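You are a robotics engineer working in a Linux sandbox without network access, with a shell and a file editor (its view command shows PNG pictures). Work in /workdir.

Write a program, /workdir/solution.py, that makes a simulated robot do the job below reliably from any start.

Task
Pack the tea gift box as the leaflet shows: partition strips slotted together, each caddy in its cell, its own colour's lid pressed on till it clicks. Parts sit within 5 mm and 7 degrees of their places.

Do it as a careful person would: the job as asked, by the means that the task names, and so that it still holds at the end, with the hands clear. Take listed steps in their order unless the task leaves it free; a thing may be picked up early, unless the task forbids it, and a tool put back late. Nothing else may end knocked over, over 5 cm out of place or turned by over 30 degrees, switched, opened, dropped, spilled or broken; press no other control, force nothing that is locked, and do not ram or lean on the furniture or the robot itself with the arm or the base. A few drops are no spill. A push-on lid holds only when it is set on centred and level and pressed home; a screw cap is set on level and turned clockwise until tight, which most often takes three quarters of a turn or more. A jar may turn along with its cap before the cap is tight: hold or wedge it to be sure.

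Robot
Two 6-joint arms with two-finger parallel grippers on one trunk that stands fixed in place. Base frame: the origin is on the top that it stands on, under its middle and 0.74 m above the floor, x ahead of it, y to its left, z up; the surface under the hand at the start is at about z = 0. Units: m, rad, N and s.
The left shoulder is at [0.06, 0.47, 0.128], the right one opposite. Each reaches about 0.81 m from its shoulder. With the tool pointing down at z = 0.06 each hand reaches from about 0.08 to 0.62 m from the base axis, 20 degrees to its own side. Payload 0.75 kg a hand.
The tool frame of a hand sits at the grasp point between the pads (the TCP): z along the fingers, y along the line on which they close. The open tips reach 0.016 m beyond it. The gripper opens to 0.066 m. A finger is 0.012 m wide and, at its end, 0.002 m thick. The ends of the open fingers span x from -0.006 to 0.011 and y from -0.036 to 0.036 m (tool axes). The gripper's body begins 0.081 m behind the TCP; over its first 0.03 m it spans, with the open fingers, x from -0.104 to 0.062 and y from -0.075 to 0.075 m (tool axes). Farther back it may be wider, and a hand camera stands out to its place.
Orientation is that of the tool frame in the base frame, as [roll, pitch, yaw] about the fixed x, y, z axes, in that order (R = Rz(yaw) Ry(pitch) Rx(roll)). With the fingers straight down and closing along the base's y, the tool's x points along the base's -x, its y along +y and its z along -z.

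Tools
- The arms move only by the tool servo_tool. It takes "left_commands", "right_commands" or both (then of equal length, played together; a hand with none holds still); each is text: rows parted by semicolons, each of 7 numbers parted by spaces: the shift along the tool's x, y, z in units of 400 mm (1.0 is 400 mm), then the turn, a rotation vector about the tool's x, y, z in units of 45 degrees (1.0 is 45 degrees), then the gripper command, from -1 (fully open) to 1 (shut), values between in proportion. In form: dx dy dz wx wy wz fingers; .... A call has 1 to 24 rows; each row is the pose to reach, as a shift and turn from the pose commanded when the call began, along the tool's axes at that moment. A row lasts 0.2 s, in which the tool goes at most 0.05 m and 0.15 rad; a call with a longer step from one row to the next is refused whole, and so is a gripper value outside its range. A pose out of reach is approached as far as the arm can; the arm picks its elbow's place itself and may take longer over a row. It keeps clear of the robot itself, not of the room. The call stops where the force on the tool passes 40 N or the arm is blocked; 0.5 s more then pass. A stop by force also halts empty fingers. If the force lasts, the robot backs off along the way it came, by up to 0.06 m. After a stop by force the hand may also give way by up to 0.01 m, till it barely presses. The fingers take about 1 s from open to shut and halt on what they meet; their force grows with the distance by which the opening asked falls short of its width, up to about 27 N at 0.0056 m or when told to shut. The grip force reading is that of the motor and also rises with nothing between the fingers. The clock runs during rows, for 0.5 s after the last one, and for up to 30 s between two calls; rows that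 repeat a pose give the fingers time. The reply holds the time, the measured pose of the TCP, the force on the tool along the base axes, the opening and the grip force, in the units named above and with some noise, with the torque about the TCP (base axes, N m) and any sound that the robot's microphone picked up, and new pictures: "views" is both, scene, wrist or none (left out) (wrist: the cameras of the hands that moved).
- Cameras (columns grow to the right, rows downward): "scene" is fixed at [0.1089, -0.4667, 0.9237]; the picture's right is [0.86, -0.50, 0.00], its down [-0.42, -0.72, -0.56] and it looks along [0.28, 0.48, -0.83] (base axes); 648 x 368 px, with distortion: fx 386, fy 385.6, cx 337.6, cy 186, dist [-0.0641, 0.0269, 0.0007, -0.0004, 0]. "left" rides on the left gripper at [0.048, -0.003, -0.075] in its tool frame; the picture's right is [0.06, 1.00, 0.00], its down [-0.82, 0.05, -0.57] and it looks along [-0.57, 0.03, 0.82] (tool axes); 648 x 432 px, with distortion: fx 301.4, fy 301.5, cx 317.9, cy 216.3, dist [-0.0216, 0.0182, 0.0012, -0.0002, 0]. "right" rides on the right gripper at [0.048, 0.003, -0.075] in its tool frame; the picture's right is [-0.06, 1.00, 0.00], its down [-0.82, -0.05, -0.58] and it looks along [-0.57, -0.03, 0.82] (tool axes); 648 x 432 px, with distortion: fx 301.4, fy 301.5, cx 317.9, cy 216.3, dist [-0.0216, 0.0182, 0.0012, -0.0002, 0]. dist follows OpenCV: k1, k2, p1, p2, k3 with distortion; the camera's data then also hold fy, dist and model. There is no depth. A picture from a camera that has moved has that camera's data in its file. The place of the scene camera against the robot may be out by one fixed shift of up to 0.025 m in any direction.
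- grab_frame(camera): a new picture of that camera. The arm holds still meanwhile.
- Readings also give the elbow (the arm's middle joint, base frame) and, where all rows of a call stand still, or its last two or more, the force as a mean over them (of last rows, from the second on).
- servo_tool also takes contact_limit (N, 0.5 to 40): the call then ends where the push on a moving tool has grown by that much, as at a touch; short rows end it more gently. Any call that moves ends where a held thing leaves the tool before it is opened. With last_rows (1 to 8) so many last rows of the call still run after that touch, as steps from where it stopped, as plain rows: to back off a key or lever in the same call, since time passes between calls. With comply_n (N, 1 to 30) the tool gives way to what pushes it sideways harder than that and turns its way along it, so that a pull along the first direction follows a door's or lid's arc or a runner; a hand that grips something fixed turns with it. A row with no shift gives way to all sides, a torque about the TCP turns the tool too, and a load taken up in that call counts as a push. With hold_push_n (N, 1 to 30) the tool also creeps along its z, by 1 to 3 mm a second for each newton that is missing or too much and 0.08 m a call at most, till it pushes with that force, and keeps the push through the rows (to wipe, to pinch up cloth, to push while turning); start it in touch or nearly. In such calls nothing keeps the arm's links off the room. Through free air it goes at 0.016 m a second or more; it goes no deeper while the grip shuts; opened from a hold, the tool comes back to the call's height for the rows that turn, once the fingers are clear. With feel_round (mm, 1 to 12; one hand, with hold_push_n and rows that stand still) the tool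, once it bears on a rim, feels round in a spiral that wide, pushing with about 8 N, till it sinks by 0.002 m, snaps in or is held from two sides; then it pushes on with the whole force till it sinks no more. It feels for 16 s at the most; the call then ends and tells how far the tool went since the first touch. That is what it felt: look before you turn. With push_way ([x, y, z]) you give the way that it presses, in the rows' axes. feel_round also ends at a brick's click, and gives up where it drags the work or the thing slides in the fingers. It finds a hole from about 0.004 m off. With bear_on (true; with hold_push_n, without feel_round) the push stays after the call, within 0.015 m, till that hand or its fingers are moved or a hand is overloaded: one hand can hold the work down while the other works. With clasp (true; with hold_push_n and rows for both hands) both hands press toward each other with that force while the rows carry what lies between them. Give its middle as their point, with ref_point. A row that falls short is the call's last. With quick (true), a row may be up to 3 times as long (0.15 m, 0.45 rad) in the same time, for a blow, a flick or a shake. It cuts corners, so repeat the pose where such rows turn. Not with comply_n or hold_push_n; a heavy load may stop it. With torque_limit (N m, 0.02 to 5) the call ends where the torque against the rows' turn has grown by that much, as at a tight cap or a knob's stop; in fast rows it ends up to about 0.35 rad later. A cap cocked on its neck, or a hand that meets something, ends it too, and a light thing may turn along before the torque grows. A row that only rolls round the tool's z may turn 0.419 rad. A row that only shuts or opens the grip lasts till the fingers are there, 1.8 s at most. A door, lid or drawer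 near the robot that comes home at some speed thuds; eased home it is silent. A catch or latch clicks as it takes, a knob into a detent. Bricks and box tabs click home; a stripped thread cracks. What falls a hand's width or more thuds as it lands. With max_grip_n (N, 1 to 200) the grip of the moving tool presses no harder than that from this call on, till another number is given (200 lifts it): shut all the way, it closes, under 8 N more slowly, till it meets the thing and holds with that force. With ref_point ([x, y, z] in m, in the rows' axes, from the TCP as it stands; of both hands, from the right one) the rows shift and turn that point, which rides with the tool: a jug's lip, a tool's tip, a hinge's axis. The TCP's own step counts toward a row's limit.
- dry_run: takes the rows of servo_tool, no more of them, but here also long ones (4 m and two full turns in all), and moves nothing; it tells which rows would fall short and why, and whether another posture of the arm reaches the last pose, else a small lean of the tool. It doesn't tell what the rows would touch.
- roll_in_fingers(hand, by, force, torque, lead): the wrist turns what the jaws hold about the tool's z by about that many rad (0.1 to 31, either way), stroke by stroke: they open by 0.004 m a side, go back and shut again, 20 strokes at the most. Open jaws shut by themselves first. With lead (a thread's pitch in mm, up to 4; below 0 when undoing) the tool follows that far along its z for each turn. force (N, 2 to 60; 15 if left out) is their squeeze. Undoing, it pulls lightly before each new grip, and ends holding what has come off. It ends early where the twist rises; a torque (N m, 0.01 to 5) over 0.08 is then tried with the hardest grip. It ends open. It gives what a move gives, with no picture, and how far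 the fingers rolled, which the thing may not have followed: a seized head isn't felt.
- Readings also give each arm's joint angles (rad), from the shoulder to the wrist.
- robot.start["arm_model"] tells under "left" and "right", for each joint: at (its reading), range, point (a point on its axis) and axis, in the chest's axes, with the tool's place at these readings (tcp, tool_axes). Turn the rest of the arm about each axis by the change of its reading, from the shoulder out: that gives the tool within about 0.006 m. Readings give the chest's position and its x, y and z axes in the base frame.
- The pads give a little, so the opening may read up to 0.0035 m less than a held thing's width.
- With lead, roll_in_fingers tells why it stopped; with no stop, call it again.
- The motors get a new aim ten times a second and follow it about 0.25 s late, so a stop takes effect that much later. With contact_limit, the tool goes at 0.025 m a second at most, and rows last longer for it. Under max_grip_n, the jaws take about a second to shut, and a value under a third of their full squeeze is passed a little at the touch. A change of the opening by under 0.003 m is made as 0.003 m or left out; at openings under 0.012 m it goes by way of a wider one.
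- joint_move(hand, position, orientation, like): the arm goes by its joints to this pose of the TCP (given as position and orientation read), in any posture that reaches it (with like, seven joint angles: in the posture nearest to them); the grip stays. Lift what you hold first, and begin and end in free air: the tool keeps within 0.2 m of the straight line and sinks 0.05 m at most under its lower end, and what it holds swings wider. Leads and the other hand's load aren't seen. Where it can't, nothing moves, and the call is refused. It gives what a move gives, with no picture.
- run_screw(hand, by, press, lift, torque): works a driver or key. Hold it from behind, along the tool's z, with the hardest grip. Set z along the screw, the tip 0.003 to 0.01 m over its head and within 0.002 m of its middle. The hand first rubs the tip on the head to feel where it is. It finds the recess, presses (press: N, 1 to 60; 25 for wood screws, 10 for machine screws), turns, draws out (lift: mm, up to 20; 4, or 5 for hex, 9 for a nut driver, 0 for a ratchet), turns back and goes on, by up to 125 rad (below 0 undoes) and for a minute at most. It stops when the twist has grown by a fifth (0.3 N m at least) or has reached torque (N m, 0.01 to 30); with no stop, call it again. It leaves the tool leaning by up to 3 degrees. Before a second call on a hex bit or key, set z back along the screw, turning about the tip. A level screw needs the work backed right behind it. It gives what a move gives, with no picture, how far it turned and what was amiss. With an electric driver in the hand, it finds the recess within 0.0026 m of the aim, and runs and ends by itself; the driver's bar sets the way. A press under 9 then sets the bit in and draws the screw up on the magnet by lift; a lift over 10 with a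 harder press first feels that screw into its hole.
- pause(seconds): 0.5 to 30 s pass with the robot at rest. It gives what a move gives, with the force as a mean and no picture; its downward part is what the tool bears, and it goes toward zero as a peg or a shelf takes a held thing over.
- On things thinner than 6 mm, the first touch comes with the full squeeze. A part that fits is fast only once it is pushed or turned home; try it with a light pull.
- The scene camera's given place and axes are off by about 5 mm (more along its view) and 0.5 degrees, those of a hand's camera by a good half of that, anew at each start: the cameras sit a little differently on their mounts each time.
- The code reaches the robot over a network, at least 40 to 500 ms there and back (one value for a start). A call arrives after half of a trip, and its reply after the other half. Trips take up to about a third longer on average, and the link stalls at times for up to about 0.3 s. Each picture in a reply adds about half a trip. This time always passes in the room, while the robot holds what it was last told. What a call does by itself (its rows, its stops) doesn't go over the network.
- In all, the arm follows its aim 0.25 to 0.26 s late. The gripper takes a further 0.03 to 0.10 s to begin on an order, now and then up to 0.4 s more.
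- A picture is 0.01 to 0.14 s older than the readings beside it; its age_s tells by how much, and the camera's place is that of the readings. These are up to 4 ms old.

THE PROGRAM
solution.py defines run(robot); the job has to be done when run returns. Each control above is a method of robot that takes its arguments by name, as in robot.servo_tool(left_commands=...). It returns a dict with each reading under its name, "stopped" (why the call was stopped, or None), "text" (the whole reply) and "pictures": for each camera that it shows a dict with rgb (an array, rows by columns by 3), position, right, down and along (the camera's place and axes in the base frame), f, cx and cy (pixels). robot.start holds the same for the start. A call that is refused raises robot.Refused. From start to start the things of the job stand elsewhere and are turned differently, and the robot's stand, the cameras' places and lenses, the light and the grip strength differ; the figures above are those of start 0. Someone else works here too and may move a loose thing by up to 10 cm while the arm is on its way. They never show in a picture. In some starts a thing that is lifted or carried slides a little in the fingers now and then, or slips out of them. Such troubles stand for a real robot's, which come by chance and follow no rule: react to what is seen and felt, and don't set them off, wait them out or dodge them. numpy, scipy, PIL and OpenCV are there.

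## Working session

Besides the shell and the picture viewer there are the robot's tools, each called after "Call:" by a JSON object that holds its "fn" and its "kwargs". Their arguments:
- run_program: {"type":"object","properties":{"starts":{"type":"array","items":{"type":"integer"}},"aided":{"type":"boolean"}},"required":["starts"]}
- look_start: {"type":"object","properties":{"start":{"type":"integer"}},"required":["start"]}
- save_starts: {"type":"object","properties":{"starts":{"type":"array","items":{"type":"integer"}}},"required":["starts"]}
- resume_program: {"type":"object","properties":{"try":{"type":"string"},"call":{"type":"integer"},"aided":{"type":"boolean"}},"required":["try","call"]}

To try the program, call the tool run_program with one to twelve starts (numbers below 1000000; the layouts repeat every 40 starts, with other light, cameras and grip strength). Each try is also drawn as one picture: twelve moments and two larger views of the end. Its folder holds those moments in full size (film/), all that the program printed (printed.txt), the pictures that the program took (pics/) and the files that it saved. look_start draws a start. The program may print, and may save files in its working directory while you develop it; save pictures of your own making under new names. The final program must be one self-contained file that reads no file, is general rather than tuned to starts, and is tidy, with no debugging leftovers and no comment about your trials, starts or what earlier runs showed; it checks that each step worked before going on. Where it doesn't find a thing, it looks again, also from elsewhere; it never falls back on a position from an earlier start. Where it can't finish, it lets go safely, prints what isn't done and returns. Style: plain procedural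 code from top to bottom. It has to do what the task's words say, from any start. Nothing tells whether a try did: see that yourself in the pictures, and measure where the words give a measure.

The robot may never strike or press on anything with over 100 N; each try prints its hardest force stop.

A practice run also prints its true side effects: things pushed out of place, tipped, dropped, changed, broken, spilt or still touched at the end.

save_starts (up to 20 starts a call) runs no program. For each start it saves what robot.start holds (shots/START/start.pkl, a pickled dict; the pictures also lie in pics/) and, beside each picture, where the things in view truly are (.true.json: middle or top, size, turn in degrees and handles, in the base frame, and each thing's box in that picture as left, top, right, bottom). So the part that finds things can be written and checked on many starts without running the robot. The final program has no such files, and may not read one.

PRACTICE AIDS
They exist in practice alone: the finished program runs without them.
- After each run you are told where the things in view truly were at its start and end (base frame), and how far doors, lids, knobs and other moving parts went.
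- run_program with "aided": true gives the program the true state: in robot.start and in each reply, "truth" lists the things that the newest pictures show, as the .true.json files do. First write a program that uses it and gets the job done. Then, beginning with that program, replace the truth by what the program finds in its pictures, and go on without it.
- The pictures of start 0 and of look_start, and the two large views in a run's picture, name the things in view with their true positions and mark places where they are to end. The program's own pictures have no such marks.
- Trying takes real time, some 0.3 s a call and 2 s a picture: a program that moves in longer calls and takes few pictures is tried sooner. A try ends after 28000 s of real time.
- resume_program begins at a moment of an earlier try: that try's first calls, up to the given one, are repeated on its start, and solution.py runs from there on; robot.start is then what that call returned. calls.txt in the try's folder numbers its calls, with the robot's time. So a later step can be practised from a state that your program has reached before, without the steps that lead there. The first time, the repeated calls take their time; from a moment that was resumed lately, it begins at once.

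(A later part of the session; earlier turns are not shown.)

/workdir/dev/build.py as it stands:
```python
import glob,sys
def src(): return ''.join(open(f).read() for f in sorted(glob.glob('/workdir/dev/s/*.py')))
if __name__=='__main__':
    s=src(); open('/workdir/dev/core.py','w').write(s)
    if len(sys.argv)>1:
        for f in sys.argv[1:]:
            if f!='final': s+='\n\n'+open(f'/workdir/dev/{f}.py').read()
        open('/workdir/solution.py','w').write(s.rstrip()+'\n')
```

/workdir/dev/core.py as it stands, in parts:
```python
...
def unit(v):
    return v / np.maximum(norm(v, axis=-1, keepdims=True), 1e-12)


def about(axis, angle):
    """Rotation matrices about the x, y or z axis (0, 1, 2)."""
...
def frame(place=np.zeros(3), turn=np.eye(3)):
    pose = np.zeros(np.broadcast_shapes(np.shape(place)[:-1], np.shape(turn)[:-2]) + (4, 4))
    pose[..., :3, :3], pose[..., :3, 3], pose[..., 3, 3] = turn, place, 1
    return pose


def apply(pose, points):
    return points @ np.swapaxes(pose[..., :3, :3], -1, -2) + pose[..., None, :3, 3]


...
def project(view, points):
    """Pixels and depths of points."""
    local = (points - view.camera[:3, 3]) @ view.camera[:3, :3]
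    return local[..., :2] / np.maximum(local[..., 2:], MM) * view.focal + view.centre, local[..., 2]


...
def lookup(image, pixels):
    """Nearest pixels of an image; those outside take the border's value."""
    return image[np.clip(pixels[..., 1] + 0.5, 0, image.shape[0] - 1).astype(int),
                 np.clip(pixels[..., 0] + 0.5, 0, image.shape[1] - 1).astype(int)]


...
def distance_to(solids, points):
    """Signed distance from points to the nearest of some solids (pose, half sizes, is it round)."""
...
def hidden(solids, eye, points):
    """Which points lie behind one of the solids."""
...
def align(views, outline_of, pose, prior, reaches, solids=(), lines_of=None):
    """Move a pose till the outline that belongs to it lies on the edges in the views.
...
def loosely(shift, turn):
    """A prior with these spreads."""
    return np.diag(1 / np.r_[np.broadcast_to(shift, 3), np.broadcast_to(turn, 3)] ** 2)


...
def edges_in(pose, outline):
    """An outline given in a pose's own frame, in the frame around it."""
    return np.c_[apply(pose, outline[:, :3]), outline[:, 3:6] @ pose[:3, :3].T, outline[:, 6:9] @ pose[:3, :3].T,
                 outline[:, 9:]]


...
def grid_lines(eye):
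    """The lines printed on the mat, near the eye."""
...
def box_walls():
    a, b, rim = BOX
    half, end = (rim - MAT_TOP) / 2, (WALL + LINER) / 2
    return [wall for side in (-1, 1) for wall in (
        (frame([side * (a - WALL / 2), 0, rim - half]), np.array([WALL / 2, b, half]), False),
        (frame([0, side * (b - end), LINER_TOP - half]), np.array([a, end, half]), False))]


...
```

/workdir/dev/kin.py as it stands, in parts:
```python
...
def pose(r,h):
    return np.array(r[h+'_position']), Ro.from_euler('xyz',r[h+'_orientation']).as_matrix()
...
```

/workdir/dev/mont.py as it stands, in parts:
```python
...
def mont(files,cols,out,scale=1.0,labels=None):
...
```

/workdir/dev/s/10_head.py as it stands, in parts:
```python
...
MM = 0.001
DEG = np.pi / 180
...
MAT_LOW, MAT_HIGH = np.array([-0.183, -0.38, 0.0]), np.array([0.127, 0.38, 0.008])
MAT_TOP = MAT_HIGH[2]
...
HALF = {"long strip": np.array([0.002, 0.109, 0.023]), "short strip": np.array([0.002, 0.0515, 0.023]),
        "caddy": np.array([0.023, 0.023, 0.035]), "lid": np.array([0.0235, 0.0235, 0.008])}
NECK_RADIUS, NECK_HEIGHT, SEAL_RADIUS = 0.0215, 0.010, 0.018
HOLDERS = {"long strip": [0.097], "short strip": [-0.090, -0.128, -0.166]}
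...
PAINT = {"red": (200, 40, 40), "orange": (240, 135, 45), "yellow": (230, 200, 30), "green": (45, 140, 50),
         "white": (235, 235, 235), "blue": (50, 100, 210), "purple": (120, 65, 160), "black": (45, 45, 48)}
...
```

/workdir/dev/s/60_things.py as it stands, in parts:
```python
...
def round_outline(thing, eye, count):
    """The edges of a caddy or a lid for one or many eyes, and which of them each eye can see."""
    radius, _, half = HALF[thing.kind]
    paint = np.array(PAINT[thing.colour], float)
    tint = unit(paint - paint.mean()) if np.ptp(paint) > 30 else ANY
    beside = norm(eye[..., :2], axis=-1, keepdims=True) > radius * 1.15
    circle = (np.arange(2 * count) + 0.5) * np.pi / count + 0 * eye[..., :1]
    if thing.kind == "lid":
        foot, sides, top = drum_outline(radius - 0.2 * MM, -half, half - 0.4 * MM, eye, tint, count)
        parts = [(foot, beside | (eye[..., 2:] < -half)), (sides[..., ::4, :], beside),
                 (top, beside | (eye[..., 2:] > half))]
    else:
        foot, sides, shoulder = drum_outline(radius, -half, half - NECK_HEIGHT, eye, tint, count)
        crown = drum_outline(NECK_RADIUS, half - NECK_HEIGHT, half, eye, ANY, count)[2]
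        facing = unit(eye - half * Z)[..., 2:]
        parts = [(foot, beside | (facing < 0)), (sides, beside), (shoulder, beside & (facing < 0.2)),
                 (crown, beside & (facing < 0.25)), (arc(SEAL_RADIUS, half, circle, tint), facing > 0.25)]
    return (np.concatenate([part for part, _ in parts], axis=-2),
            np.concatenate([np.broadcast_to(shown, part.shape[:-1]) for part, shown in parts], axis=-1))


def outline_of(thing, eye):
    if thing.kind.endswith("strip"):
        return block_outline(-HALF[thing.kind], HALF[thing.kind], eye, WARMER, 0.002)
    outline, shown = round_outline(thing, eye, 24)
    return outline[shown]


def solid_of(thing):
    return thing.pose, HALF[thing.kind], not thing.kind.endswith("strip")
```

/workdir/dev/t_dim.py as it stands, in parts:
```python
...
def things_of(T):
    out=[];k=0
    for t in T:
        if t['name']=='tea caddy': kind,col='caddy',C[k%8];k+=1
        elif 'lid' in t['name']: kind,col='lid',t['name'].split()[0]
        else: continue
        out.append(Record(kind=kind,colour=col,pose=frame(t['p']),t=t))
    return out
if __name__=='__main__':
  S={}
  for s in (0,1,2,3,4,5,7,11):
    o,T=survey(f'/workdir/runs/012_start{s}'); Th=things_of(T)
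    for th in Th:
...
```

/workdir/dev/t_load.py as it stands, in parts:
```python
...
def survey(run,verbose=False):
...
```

```bash
cd /workdir/dev; python - <<'EOF'
s=open('s/10_head.py').read()
s=s.replace("0.0215, 0.010, 0.018","0.020, 0.010, 0.0169")
a=s.index("PAINT ="); b=s.index("ROWS =")
s=s[:a]+'''PAINT = {"red": (160, 44, 42), "orange": (205, 115, 48), "yellow": (195, 168, 36), "green": (55, 125, 56),
         "white": (200, 200, 196), "blue": (48, 86, 170), "purple": (108, 66, 148), "black": (50, 50, 51)}
MAT_PAINT = np.array([78, 89, 96])
'''+s[b:]
open('s/10_head.py','w').write(s)
s=open('s/60_things.py').read()
s=s.replace("radius - 0.2 * MM, -half, half - 0.4 * MM","radius - 0.3 * MM, -half, half - 0.7 * MM")
s+='''def balance(arm, views):
    """The gains that give the mat its known colour in this hand's pictures."""
    colours = []
    for view in views:
        pixels, _ = project(view, grid_lines(view.camera[:3, 3])[:, :3] + [0.01, 0.01, 0])
        colours.append(lookup(view.image, pixels[lookup(view.free, pixels)]))
    colours = np.concatenate(colours)
    for _ in range(2):
        colours = colours[norm(colours - np.median(colours, axis=0), axis=1) < 40]
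    arm.gains = MAT_PAINT / np.median(colours, axis=0)


def likeness(rgb, colour):
    """How well balanced pixels match one of the paints, from 0 to 1."""
    light = rgb.mean(-1)
    chroma = rgb / (light[..., None] + 5)
    chroma -= chroma.mean(-1, keepdims=True)
    strength = norm(chroma, axis=-1)
    if colour in ("white", "black"):
        shade = (light - 100) / 50 if colour == "white" else (115 - light) / 50
        return np.clip(shade, 0, 1) * np.clip(2 - strength / 0.07, 0, 1)
    paint = np.array(PAINT[colour]) / np.mean(PAINT[colour]) - 1
    angle = np.arccos(np.clip(chroma @ unit(paint) / (strength + 1e-6), -1, 1))
    return np.exp(-(angle / (15 * DEG)) ** 2) * np.clip(4 * strength / norm(paint) - 1.5, 0, 1)


def edge_maps(view):
    """For each of eight directions, where the picture has an edge across it within a few pixels."""
    if not hasattr(view, "edges"):
        soft = cv2.GaussianBlur(view.image, (0, 0), 0.9)
        dx, dy = (cv2.Sobel(soft, -1, *order, scale=0.5) for order in ((1, 0), (0, 1)))
        across = [norm(dx * np.cos(angle) + dy * np.sin(angle), axis=-1) for angle in np.arange(8) * np.pi / 8]
        view.edges = np.stack([cv2.dilate(np.uint8(np.clip((across[k] - 1.5 * across[k - 4] - 6) / 20, 0, 1) * 255),
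                                          np.ones((5, 5))) for k in range(8)], -1)
    return view.edges


def paint_match(thing, poses, views, solids):
    """The mean likeness of the pixels on a thing at each of these poses, and how much of it is in sight."""
    radius, _, half = HALF[thing.kind]
    inside = np.array([[0.4, 0, 0.5], [-0.4, 0, 0.5], [0, 0.4, 0.5], [0, -0.4, 0.5]]) if thing.kind == "lid" \\
        else np.array([[0, 0, -0.7], [0, 0, -0.2], [0, 0, 0.3], [0, 0, 0.95]])
    points = apply(poses, inside * [radius, radius, half])
    total, count = np.zeros(len(poses)), np.zeros(len(poses))
    for view in views:
        pixels, depth = project(view, points)
        shown = lookup(view.free, pixels) & (depth > 0.02) & (depth < 0.5)
        shown[shown] = ~hidden(solids, view.camera[:3, 3], points[shown])
        match = np.zeros(shown.shape)
        match[shown] = likeness(lookup(view.image, pixels[shown]) * view.gains, thing.colour)
        total, count = total + match.sum(1), count + shown.sum(1)
    return total / (count + 0.5), count / len(inside)


def edge_match(thing, poses, views):
    """The share of a round thing's outline that lies near fitting edges, at each of these poses."""
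    total, count = np.zeros(len(poses)), np.zeros(len(poses))
    for view in views:
        pixels, depth = project(view, poses[:, :3, 3])
        near = np.flatnonzero(lookup(view.free, pixels) & (depth > 0.02) & (depth < 0.5))
        turn, place = poses[near, :3, :3], poses[near, :3, 3]
        outline, shown = round_outline(thing, np.einsum("ni,nij->nj", view.camera[:3, 3] - place, turn), 6)
        pixels, _ = project(view, apply(poses[near], outline[..., :3]))
        along = project(view, apply(poses[near], outline[..., :3] + 1e-4 * outline[..., 3:6]))[0] - pixels
        facing = np.round(np.arctan2(along[..., 0], -along[..., 1]) * 8 / np.pi).astype(int) % 8
        shown = shown & lookup(view.free, pixels)
        edges = np.take_along_axis(lookup(edge_maps(view), pixels), facing[..., None], -1)[..., 0] / 255
        total[near] += (edges * shown).sum(1)
        count[near] += shown.sum(1)
    return total / (count + 5)


def off_mat(places):
    """The signed distance from the mat's border, and the way outward."""
    middle = (MAT_LOW + MAT_HIGH)[:2] / 2
    beyond = np.abs(places[..., :2] - middle) - (MAT_HIGH[:2] - middle)
    outward = np.sign(places[..., :2] - middle) * (beyond == beyond.max(-1, keepdims=True))
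    return beyond.max(-1), outward


def ground(places):
    return np.where(off_mat(places)[0] < 0, MAT_TOP, 0.0)


def with_axis(places, heading, tilt):
    """Poses whose z axis tilts from the vertical toward a heading."""
    return frame(places, about(2, heading) @ about(1, tilt))


def resting_poses(kind, spots):
    """The ways in which a round thing may rest at these spots: level, astride the mat's border, or lying."""
    radius, _, half = HALF[kind]
    beyond, outward = off_mat(spots)
    border = np.abs(beyond - 0.01) < 0.018
    poses = [frame(spots + (ground(spots) + half)[:, None] * Z),
             with_axis(spots[border] + (half + 0.0045) * Z, np.arctan2(outward[border, 1], outward[border, 0]), 14 * DEG)]
    if kind == "caddy":
        poses += [with_axis(spots + (ground(spots) + radius)[:, None] * Z, heading, 90 * DEG)
                  for heading in np.arange(24) * 15 * DEG]
    return np.concatenate(poses)


def refine(thing, pose, views, solids, reaches=(6, 4, 3, 2)):
    """Fit a resting thing's pose to the views; the result's score tells how well outline and paint agree."""
    astride = abs(off_mat(pose[:3, 3])[0] - 0.01) < 0.03
    prior = loosely([0.01, 0.01, 0.003 if astride else 0.0005], [0.12 if astride else 0.01] * 2 + [0.2])
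    views = [view for view in views if norm(view.camera[:3, 3] - pose[:3, 3]) < 0.5]
    fit = align(views, lambda eye: outline_of(thing, eye), pose, prior, reaches, solids)
    paint = paint_match(thing, fit.pose[None], views, solids)[0][0]
    fit.score = fit.share * fit.count / (fit.count + 15) * min(1, 0.2 + 1.3 * paint)
    return fit


def search(thing, views, solids, low=(-0.40, -0.52), high=(0.27, 0.52)):
    """The best place for a round thing in a stretch of the table."""
    x, y = np.meshgrid(np.arange(low[0], high[0], 0.004), np.arange(low[1], high[1], 0.004))
    spots = np.stack([x, y, 0 * x], -1).reshape(-1, 3)
    height = HALF[thing.kind][2] * 0.8 + MAT_TOP / 2
    spots = spots[distance_to(solids, spots + height * Z) > 0.015]
    paint = paint_match(thing, frame(spots + height * Z, np.diag([0.5, 0.5, 0.2])), views, solids)[0]
    poses = resting_poses(thing.kind, spots[paint > max(0.6 * paint.max(initial=0), 0.25)])
    scores = edge_match(thing, poses, views)
    poses, scores = poses[np.argsort(-scores)[:1500]], -np.sort(-scores)[:1500]
    scores *= 0.3 + paint_match(thing, poses, views, solids)[0]
    fits = []
    while len(fits) < 6 and scores.max(initial=0) > 0:
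        best = poses[np.argmax(scores)]
        fits.append(refine(thing, best, views, solids))
        scores[(norm(poses[:, :3, 3] - best[:3, 3], axis=1) < 0.025) & (poses[:, :3, 2] @ best[:3, 2] > 0.7)] = 0
    return sorted(fits, key=lambda fit: -fit.score)


'''
open('s/60_things.py','w').write(s)
EOF
python build.py; cat > t_search.py <<'EOF'
from t_dim import *
import sys
def draw(V,things):
    im=np.uint8(V.image[...,::-1]).copy()
    for th in things:
        ol=edges_in(th.pose,outline_of(th,apply(inv(th.pose),V.camera[None,:3,3])[0])); p,d=project(V,ol[:,:3])
        for q in p[(d>.02)&(abs(p).max(1)<2000)]: cv2.circle(im,tuple(np.int32(q*16)),11,(255,0,255) if th.colour=='green' else (0,255,0),-1,cv2.LINE_AA,4)
    return im
if __name__=='__main__':
  for s in sys.argv[1:]:
    o,T=survey(f'/workdir/runs/012_start{s}'); Th=things_of(T); Vs=[]
    for h in o:
        balance(*o[h])
        for V in o[h][1]: V.gains=o[h][0].gains
        Vs+=o[h][1]
    sol=box_walls()+[(frame([x,0,.031]),HALF[k],False) for k in HOLDERS for x in HOLDERS[k]]+[(frame(o[h][0].errors[13:16]*[1,1,0]),np.array([.09,.09,.02]),True) for h in o]
    F=[]
    for kind in ('caddy','lid'):
      line_=[]
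      for c in list(PAINT):
        th=Record(kind=kind,colour=c); t=time.time(); fits=search(th,Vs,sol+[solid_of(x) for x in F]); 
        if not fits: line_.append(c+' none'); continue
        th.pose=fits[0].pose; F.append(th)
        tr=[x for x in Th if x.kind==kind and x.colour==c]
        far=[f.score for f in fits if norm(f.pose[:3,3]-th.pose[:3,3])>.012 or f.pose[:3,2]@th.pose[:3,2]<.8]
        line_.append(f"{c} {fits[0].score:.2f}/{max(far,default=0):.2f} t{np.degrees(np.arccos(th.pose[2,2])):.0f}"+(f"/{tr[0].t['tilt']} e{norm(tr[0].pose[:3,3]-th.pose[:3,3])*1000:.1f}" if tr else '')+(f" {time.time()-t:.0f}s" if time.time()-t>1.5 else ''))
      print(s,' | '.join(line_))
    mont([draw(Vs[k],F) for k in (5,9,11,18,22,24)],3,f'/workdir/tmp/s{s}.png')
EOF
python t_search.py 0 2 4 5 11
```

```text
Still running in the background as job /tmp/bash_jobs.1000/880c556cda1b (pid 2521).
```

```bash
cat /tmp/bash_jobs.1000/880c556cda1b/stdout /tmp/bash_jobs.1000/880c556cda1b/stderr; cat /tmp/bash_jobs.1000/880c556cda1b/rc; ps aux | grep python | head; free -m; ls /workdir/tmp | tail -20
```

```text
0 red 0.57/0.40 t12/14 e1.4 7s | orange 0.77/0.42 t0/0 e0.4 5s | yellow 0.76/0.47 t0/0 e0.5 5s | green 0.61/0.45 t1/0 e0.7 5s | white 0.91/0.45 t1/0 e0.3 89s | blue 0.63/0.38 t0/0 e0.5 8s | purple 0.64/0.31 t0/0 e0.5 5s | black 0.72/0.46 t0/0 e0.4 6s
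0 red 0.90/0.07 t0/0 e0.7 4s | orange 0.90/0.04 t0/0 e0.4 5s | yellow 0.88/0.06 t1/0 e0.4 4s | green 0.91/0.05 t0/0 e0.3 5s | white 0.61/0.48 t0/0 e1.3 9s | blue 0.86/0.10 t0 5s | purple 0.81/0.07 t0 6s | black 0.93/0.41 t0 7s
2 red 0.69/0.38 t0/0 e0.7 9s | orange 0.65/0.56 t90/90 e0.8 5s | yellow 0.83/0.37 t0/0 e1.2 6s | green 0.52/0.38 t0/0 e0.6 4s | white 0.86/0.45 t1/0 e0.4 78s | blue 0.65/0.40 t0/0 e0.7 8s | purple 0.67/0.33 t0/0 e0.9 6s | black 0.76/0.51 t4/0 e2.8 7s
2 red 0.91/0.09 t0/0 e0.4 6s | orange 0.92/0.03 t0/0 e0.3 7s | yellow 0.95/0.03 t16/19 e1.4 7s | green 0.86/0.02 t0/0 e0.2 6s | white 0.88/0.51 t0 9s | blue 0.87/0.07 t13 5s | purple 0.86/0.04 t0 6s | black 0.91/0.46 t0 6s
4 red 0.84/0.38 t0/0 e0.4 7s | orange 0.78/0.43 t0/0 e0.6 6s | yellow 0.73/0.43 t1/0 e0.3 6s | green 0.58/0.37 t0/0 e0.7 5s | white 0.80/0.62 t89/90 e2.1 67s | blue 0.65/0.47 t0/0 e0.7 3s | purple 0.73/0.16 t0/0 e0.5 3s | black 0.49/0.40 t1/0 e502.3 4s
4 red 0.90/0.09 t0/0 e0.8 3s | orange 0.87/0.05 t1/0 e0.3 3s | yellow 0.91/0.05 t0/0 e0.4 3s | green 0.85/0.05 t0/0 e0.3 4s | white 0.90/0.45 t1 6s | blue 0.92/0.05 t0 4s | purple 0.85/0.15 t0 5s | black 0.46/0.44 t0 8s
5 red 0.84/0.37 t0/0 e0.5 6s | orange 0.54/0.53 t90/90 e0.9 4s | yellow 0.92/0.42 t0/0 e0.5 5s | green 0.64/0.39 t0/0 e0.8 4s | white 0.70/0.60 t90/90 e1.2 61s | blue 0.71/0.47 t0/0 e0.6 4s | purple 0.69/0.27 t1/0 e0.9 5s | black 0.62/0.37 t0/0 e0.3 5s
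5 red 0.89/0.07 t0/0 e0.7 3s | orange 0.90/0.05 t0/0 e0.4 3s | yellow 0.91/0.06 t0/0 e0.4 4s | green 0.88/0.00 t0/0 e0.2 3s | white 0.93/0.43 t1 6s | blue 0.90/0.14 t15 4s | purple 0.90/0.11 t0 5s | black 0.85/0.41 t0 7s
11 red 0.85/0.38 t0/0 e0.3 7s | orange 0.89/0.47 t1/0 e0.9 4s | yellow 0.90/0.45 t0/0 e0.7 5s | green 0.59/0.42 t0/0 e0.8 4s | white 0.76/0.57 t90/90 e1.3 66s | blue 0.64/0.39 t0/0 e1.1 5s | purple 0.59/0.37 t90/90 e1.1 4s | black 0.59/0.39 t1/0 e3.5 6s
11 red 0.91/0.13 t0/0 e0.7 4s | orange 0.93/0.00 t0/0 e0.5 4s | yellow 0.87/0.03 t0/0 e0.5 5s | green 0.85/0.02 t0/0 e0.6 6s | white 0.89/0.40 t16 6s | blue 0.81/0.09 t4 6s | purple 0.88/0.10 t0 5s | black 0.92/0.41 t16 6s
0
agent     2655  0.0  0.0   4148  2592 ?        R    16:42   0:00 grep python
               total        used        free      shared  buff/cache   available
Mem:            3984         245        3829          13          67        3739
Swap:              0           0           0
a.png
ba.pkl
lag.py
lag2.py
lag3.py
m1.png
mos.npy
s0.png
s11.png
s2.png
s4.png
s5.png
```

```bash
cd /workdir/dev; cat s/10_head.py s/20_geom.py s/30_edges.py
```

```text
"""Pack the tea gift box: partition strips, then each row of caddies and their lids.

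The arms' readings are off by degrees, so each arm first learns its errors from what its hand camera sees
of the box and the mat. All planning is done in the box frame: its origin lies on the table under the
middle of the box, x points to the leaflet, y to the left and z up. Poses are 4 x 4 matrices.
"""
from types import SimpleNamespace as Record

import cv2
import numpy as np
from numpy.linalg import inv, norm
from scipy.spatial.transform import Rotation

X, Y, Z = np.eye(3)
MM = 0.001
DEG = np.pi / 180

# The kit.
MAT_LOW, MAT_HIGH = np.array([-0.183, -0.38, 0.0]), np.array([0.127, 0.38, 0.008])
MAT_TOP = MAT_HIGH[2]
BOX = np.array([0.0555, 0.1134, 0.0427])         # half depth, half length, height of the rim
WALL, LINER, LINER_TOP, FLOOR = 0.0027, 0.0045, 0.0414, 0.013
PITCH = 0.0546                                   # from cell to cell
HALF = {"long strip": np.array([0.002, 0.109, 0.023]), "short strip": np.array([0.002, 0.0515, 0.023]),
        "caddy": np.array([0.023, 0.023, 0.035]), "lid": np.array([0.0235, 0.0235, 0.008])}
NECK_RADIUS, NECK_HEIGHT, SEAL_RADIUS = 0.020, 0.010, 0.0169
HOLDERS = {"long strip": [0.097], "short strip": [-0.090, -0.128, -0.166]}
LEAFLET_FOOT, LEAFLET_SLOPE = 0.1376, 0.572
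PAINT = {"red": (160, 44, 42), "orange": (205, 115, 48), "yellow": (195, 168, 36), "green": (55, 125, 56),
         "white": (200, 200, 196), "blue": (48, 86, 170), "purple": (108, 66, 148), "black": (50, 50, 51)}
MAT_PAINT = np.array([78, 89, 96])
ROWS = [(PITCH / 2, ["red", "orange", "yellow", "green"]), (-PITCH / 2, ["white", "blue", "purple", "black"])]

# The robot.
SHOULDER = {"left": np.array([0.06, 0.47, 0.128]), "right": np.array([0.06, -0.47, 0.128])}
UPPER_ARM, FOREARM, HAND = np.array([0.05955, 0.0, 0.3]), 0.3, 0.1997
JOINT_LOW = np.array([-3.0, -1.75, 0.30, -3.0, 0.15, -3.0])
JOINT_HIGH = np.array([3.0, 1.18, 2.95, 3.0, 2.15, 3.0])
FULL_OPENING, TIP = 0.066, 0.0173
FRICTION_LAG = np.array([2.0, 10.0, 8.0, 2.5, 4.0, 3.5]) * MM      # rad by which a joint trails its aim
# Spread of an arm's unknown errors: joint zeros, sag under gravity, shoulder's place, hand's pose.
ERROR_SPREAD = np.r_[np.array([3, 1.5, 1.5, 4, 3, 4, 2, 2, 1, 2, 1, 1, 1]) * DEG, 0.03, 0.03, 0.003,
                     np.full(3, 1 * MM), np.full(3, 0.4 * DEG)]
POSE_SPREAD = np.r_[np.full(3, 0.5 * MM), np.full(3, 0.12 * DEG)]  # what these errors leave unexplained

# Where the left hand takes its pictures (base frame: x, y, z, heading, lean); the right hand's are mirrored.
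BOX_STANDS = [(0.33, 0.05, 0.19, 0, -5), (0.21, 0.03, 0.17, 0, 10), (0.36, 0.04, 0.15, -40, 25), (0.38, 0.13, 0.17, -80, 15)]
TABLE_STANDS = [(0.50, 0.40, 0.27, -90, -20), (0.40, 0.45, 0.27, -135, -20), (0.35, 0.40, 0.27, 0, -20),
                (0.45, 0.29, 0.22, 0, -8), (0.35, 0.20, 0.27, 0, -20), (0.28, 0.30, 0.27, 0, -20),
                (0.20, 0.25, 0.27, -135, -20), (0.10, 0.25, 0.27, -90, -20), (0.12, 0.25, 0.27, -45, -20)]
REST_STAND = (0.24, 0.33, 0.22, -38, 0)

# Colour contrasts across an edge, from outside to inside.
REDDER, WARMER, BRIGHTER = np.array([0.7, -0.7, 0]), np.array([0.7, 0, -0.7]), np.full(3, 0.58)
ANY = np.zeros(3)


class Trouble(Exception):
    """A step that cannot be finished."""


# ---------------------------------------------------------------- poses and kinematics

def unit(v):
    return v / np.maximum(norm(v, axis=-1, keepdims=True), 1e-12)


def about(axis, angle):
    """Rotation matrices about the x, y or z axis (0, 1, 2)."""
    i, j = (axis + 1) % 3, (axis + 2) % 3
    turn = np.zeros(np.shape(angle) + (3, 3))
    turn[..., axis, axis] = 1
    turn[..., i, i] = turn[..., j, j] = np.cos(angle)
    turn[..., j, i] = np.sin(angle)
    turn[..., i, j] = -np.sin(angle)
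    return turn


def frame(place=np.zeros(3), turn=np.eye(3)):
    pose = np.zeros(np.broadcast_shapes(np.shape(place)[:-1], np.shape(turn)[:-2]) + (4, 4))
    pose[..., :3, :3], pose[..., :3, 3], pose[..., 3, 3] = turn, place, 1
    return pose


def apply(pose, points):
    return points @ np.swapaxes(pose[..., :3, :3], -1, -2) + pose[..., None, :3, 3]


def shifted(pose, by):
    return frame(pose[..., :3, 3] + by, pose[..., :3, :3])


def raised(pose, by):
    return shifted(pose, by * Z)


def nudged(pose, step):
    """The pose shifted by step[:3] and turned about its own origin by the rotation vector step[3:]."""
    return frame(pose[:3, 3] + step[:3], Rotation.from_rotvec(step[3:]).as_matrix() @ pose[:3, :3])


def gap(goal, pose):
    """The step that nudges pose to goal."""
    turn = goal[..., :3, :3] @ np.swapaxes(pose[..., :3, :3], -1, -2)
    rotvec = Rotation.from_matrix(turn.reshape(-1, 3, 3)).as_rotvec().reshape(turn.shape[:-1])
    return np.concatenate([goal[..., :3, 3] - pose[..., :3, 3], rotvec], axis=-1)


def pointing(place, heading, lean=0.0, roll=0.0):
    """A tool pose with the fingers down, leaning so that they point along the heading."""
    return frame(place, about(2, heading) @ about(1, -lean) @ about(0, roll) @ np.diag([-1.0, 1, -1]))


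def forward(q):
    """The tool pose, seen from the shoulder, at these joint angles."""
    upper = about(2, q[..., 0]) @ about(1, q[..., 1])
    fore = upper @ about(1, q[..., 2])
    tool = fore @ about(2, q[..., 3]) @ about(1, q[..., 4]) @ about(2, q[..., 5])
    return frame(upper @ UPPER_ARM + FOREARM * fore[..., 2] + HAND * tool[..., 2], tool)


def inverse(pose):
    """The joint angles, elbow up, for a tool pose seen from the shoulder."""
    x, y, z = np.moveaxis(pose[..., :3, 3] - HAND * pose[..., :3, 2], -1, 0)
    upper, crank = norm(UPPER_ARM), np.arctan2(UPPER_ARM[0], UPPER_ARM[2])
    bend = np.arccos(np.clip((x * x + y * y + z * z - upper ** 2 - FOREARM ** 2) / (2 * upper * FOREARM), -1, 1))
    waist = np.arctan2(y, x)
    lift = np.arctan2(np.hypot(x, y), z) - crank - np.arctan2(FOREARM * np.sin(bend), upper + FOREARM * np.cos(bend))
    rest = about(1, -lift - bend - crank) @ about(2, -waist) @ pose[..., :3, :3]
    return np.stack([waist, lift, bend + crank, np.arctan2(rest[..., 1, 2], rest[..., 0, 2]),
                     np.arccos(np.clip(rest[..., 2, 2], -1, 1)), np.arctan2(rest[..., 2, 1], -rest[..., 2, 0])], -1)


def true_pose(errors, q):
    """Where the tool really is, in the box frame, when the motors read q."""
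    q = q + 0 * errors[..., :6]
    slope, roll, bend = q[..., 1] + q[..., 2], q[..., 3], q[..., 4]
    upper, fore = np.sin(q[..., 1] + 0.2), np.sin(slope)
    hand = np.cos(slope) * np.cos(roll) * np.sin(bend) + np.sin(slope) * np.cos(bend)
    give = np.moveaxis(errors[..., 6:13], -1, 0) * 0.3
    sag = np.stack([0 * fore, give[0] * upper + give[1] * fore + give[2] * hand, give[3] * fore + give[4] * hand,
                    -give[5] * np.sin(slope) * np.sin(roll) * np.sin(bend),
                    give[6] * (np.cos(slope) * np.sin(bend) + np.sin(slope) * np.cos(roll) * np.cos(bend)),
                    0 * fore], -1)
    askew = about(0, errors[..., 19]) @ about(1, errors[..., 20]) @ about(2, errors[..., 21])
    return shifted(forward(q + errors[..., :6] + sag), errors[..., 13:16]) @ frame(errors[..., 16:19], askew)


def joints_for(arm, pose):
    """The motor readings at which the tool really has this pose."""
    wanted = inverse(shifted(pose, -arm.errors[13:16]))
    q = wanted - arm.errors[:6]
    for _ in range(4):
        miss = wanted - inverse(shifted(true_pose(arm.errors, q), -arm.errors[13:16]))
        q = q + (miss + np.pi) % (2 * np.pi) - np.pi
    return q


def in_reach(arm, poses):
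    q = joints_for(arm, poses)
    exact = norm(true_pose(arm.errors, q)[..., :3, 3] - poses[..., :3, 3], axis=-1) < MM
    return exact & np.all((q > JOINT_LOW) & (q < JOINT_HIGH), axis=-1)


# ---------------------------------------------------------------- fitting outlines to pictures
# An outline is an array with a row for each edge point: place, tangent, way to the inside, colour contrast.

def project(view, points):
    """Pixels and depths of points."""
    local = (points - view.camera[:3, 3]) @ view.camera[:3, :3]
    return local[..., :2] / np.maximum(local[..., 2:], MM) * view.focal + view.centre, local[..., 2]


def sample(image, pixels):
    flat = pixels.reshape(len(pixels), -1, 2).astype(np.float32)
    values = cv2.remap(image, flat[..., 0], flat[..., 1], cv2.INTER_LINEAR)
    return values.reshape(pixels.shape[:-1] + image.shape[2:])


def lookup(image, pixels):
    """Nearest pixels of an image; those outside take the border's value."""
    return image[np.clip(pixels[..., 1] + 0.5, 0, image.shape[0] - 1).astype(int),
                 np.clip(pixels[..., 0] + 0.5, 0, image.shape[1] - 1).astype(int)]


def edge_points(points, tangent, inside, contrast):
    return np.concatenate(np.broadcast_arrays(points, tangent, inside, contrast), axis=-1)


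def line(start, end, inside, contrast, spacing=0.004):
    start, end = np.asarray(start, float), np.asarray(end, float)
    count = max(int(norm(end - start) / spacing), 2)
    return edge_points(np.linspace(start, end, count + 2)[1:-1], unit(end - start), inside, contrast)


def block_outline(low, high, eye, contrast, spacing=0.004):
    """The silhouette of a block with its sides along the axes."""
    lines = [np.zeros((0, 12))]
    for i, j, k in ((0, 1, 2), (1, 2, 0), (2, 0, 1)):
        for side_j, side_k in ((-1, -1), (-1, 1), (1, -1), (1, 1)):
            start = np.array(low, float)
            start[j], start[k] = (high if side_j > 0 else low)[j], (high if side_k > 0 else low)[k]
            end = start.copy()
            end[i] = high[i]
            faces_j, faces_k = (eye - start)[j] * side_j > 0, (eye - start)[k] * side_k > 0
            if faces_j != faces_k and high[i] - low[i] > 0.01:
                inside = -side_k * np.eye(3)[k] if faces_j else -side_j * np.eye(3)[j]
                lines.append(line(start, end, inside, contrast, spacing))
    return np.concatenate(lines)


def distance_to(solids, points):
    """Signed distance from points to the nearest of some solids (pose, half sizes, is it round)."""
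    nearest = np.full(points.shape[:-1], np.inf)
    for pose, half, is_round in solids:
        local = np.abs((points - pose[:3, 3]) @ pose[:3, :3])
        if is_round:
            out = np.stack([np.hypot(local[..., 0], local[..., 1]) - half[0], local[..., 2] - half[2]], -1)
        else:
            out = local - half
        nearest = np.minimum(nearest, norm(np.maximum(out, 0), axis=-1) + np.minimum(out.max(-1), 0))
    return nearest


def hidden(solids, eye, points):
    """Which points lie behind one of the solids."""
    behind = np.zeros(points.shape[:-1], bool)
    for pose, half, is_round in solids:
        start = (eye - pose[:3, 3]) @ pose[:3, :3]
        way = (points - eye) @ pose[:3, :3] + 1e-9
        size = half + (MM if is_round else -0.3 * MM)
        ends = np.stack([(-size - start) / way, (size - start) / way])
        enter, leave = ends.min(0).max(-1), ends.max(0).min(-1)
        if is_round:
            speed = (way[..., :2] ** 2).sum(-1)
            middle = -(way[..., :2] @ start[:2]) / speed
            span = np.sqrt(np.maximum(middle ** 2 - (start[:2] @ start[:2] - size[0] ** 2) / speed, 0))
            enter, leave = np.maximum(enter, middle - span), np.minimum(leave, middle + span)
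        behind |= (enter < leave) & (enter < 1) & (leave > 0)
    return behind


def find_edges(view, outline, reach, thin=False):
    """Look across the outline, up to reach pixels each way, for its edges (or for thin bright lines).

    Gives the points in sight, their normals in the picture, and the offsets and strengths found.
    """
    pixels, depth = project(view, outline[:, :3])
    in_sight = (depth > 0.02) & lookup(view.free, pixels)
    outline, pixels = outline[in_sight], pixels[in_sight]
    if not len(outline):
        return outline[:, :3], pixels, np.zeros(0), np.zeros(0)
    along = unit(project(view, outline[:, :3] + 1e-4 * outline[:, 3:6])[0] - pixels)
    inward = project(view, outline[:, :3] + 1e-4 * outline[:, 6:9])[0] - pixels
    normal = along[:, ::-1] * [1, -1]
    normal *= np.where((inward * normal).sum(1) < 0, -1, 1)[:, None]
    offsets = np.arange(-reach - 2.5, reach + 2.6, 0.5)
    spread = np.array([-3, -1.5, 0, 1.5, 3] if thin else [-1.5, 0, 1.5])
    spots = pixels[:, None, None] + normal[:, None, None] * offsets[:, None, None] + along[:, None, None] * spread[:, None]
    profile = sample(view.image, spots).mean(2)
    step = np.minimum(profile[:, 4:-4] - profile[:, :-8], profile[:, 4:-4] - profile[:, 8:]) if thin \
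        else profile[:, 6:-2] - profile[:, 2:-6]
    contrast = outline[:, None, 9:]
    strength = np.where(contrast.any(-1), (step * contrast).sum(-1), norm(step, axis=-1))
    offsets = offsets[5:-5]
    before, peak, after = strength[:, :-2], strength[:, 1:-1], strength[:, 2:]
    crest = np.where((peak >= before) & (peak > after), peak, 0)
    best = np.arange(len(outline)), np.argmax(np.sqrt(np.maximum(crest, 0)) * np.exp(-0.7 * (offsets / reach) ** 2), 1)
    bow = np.minimum(before[best] - 2 * peak[best] + after[best], -1e-6)
    return outline[:, :3], normal, offsets[best[1]] + np.clip(0.25 * (before - after)[best] / bow, -0.5, 0.5), crest[best]


def align(views, outline_of, pose, prior, reaches, solids=(), lines_of=None):
    """Move a pose till the outline that belongs to it lies on the edges in the views.

    outline_of and lines_of give edges and thin lines in the pose's own frame, for an eye in that frame. The
    prior is the inverse covariance of the pose. Gives the pose, what the pictures tell about it (an inverse
    covariance, and the step they alone would add), how many points were in sight and the share that fit.
    """
    first, told, pull, count, fitting = pose, np.zeros((6, 6)), np.zeros(6), 0, 0
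    for reach in reaches:
        slopes, misses, count = [np.zeros((0, 6))], [np.zeros(0)], 0
        for view in views:
            eye = view.camera[:3, 3]
            for source, thin in [(outline_of, False)] + [(lines_of, True)] * (lines_of is not None and reach <= 4):
                outline = source((eye - pose[:3, 3]) @ pose[:3, :3])
                outline[:, :9] = (outline[:, :9].reshape(-1, 3) @ pose[:3, :3].T).reshape(-1, 9)
                outline[:, :3] += pose[:3, 3]
                outline = outline[~hidden(solids, eye, outline[:, :3])]
                points, normal, miss, strength = find_edges(view, outline, reach, thin)
                local = (points - eye) @ view.camera[:3, :3]
                across = normal * view.focal / local[:, 2:]
                slope = np.c_[across, -(across * local[:, :2]).sum(1) / local[:, 2]] @ view.camera[:3, :3].T
                found = strength > (5 if thin else 7)
                slopes.append(np.c_[slope, np.cross(points - pose[:3, 3], slope)][found])
                misses.append(miss[found])
                count += found.sum() if thin else len(points)
        slope, miss = np.concatenate(slopes), np.concatenate(misses)
        step, drift, scale = np.zeros(6), gap(pose, first), reach / 4
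        for _ in range(5):
            weight = 1 / (1 + ((miss - slope @ step) / scale) ** 2) / (2.5 * scale) ** 2
            told = slope.T @ (slope * weight[:, None])
            step = np.linalg.solve(told + prior, slope.T @ (weight * miss) - prior @ drift)
        pose, pull = nudged(pose, step), prior @ (drift + step)
        fitting = np.sum(np.abs(miss - slope @ step) < 1.2)
    return Record(pose=pose, told=told, rest=np.linalg.solve(told + 1e-3 * prior, pull), count=count,
                  share=fitting / max(count, 1))


def loosely(shift, turn):
    """A prior with these spreads."""
    return np.diag(1 / np.r_[np.broadcast_to(shift, 3), np.broadcast_to(turn, 3)] ** 2)
```

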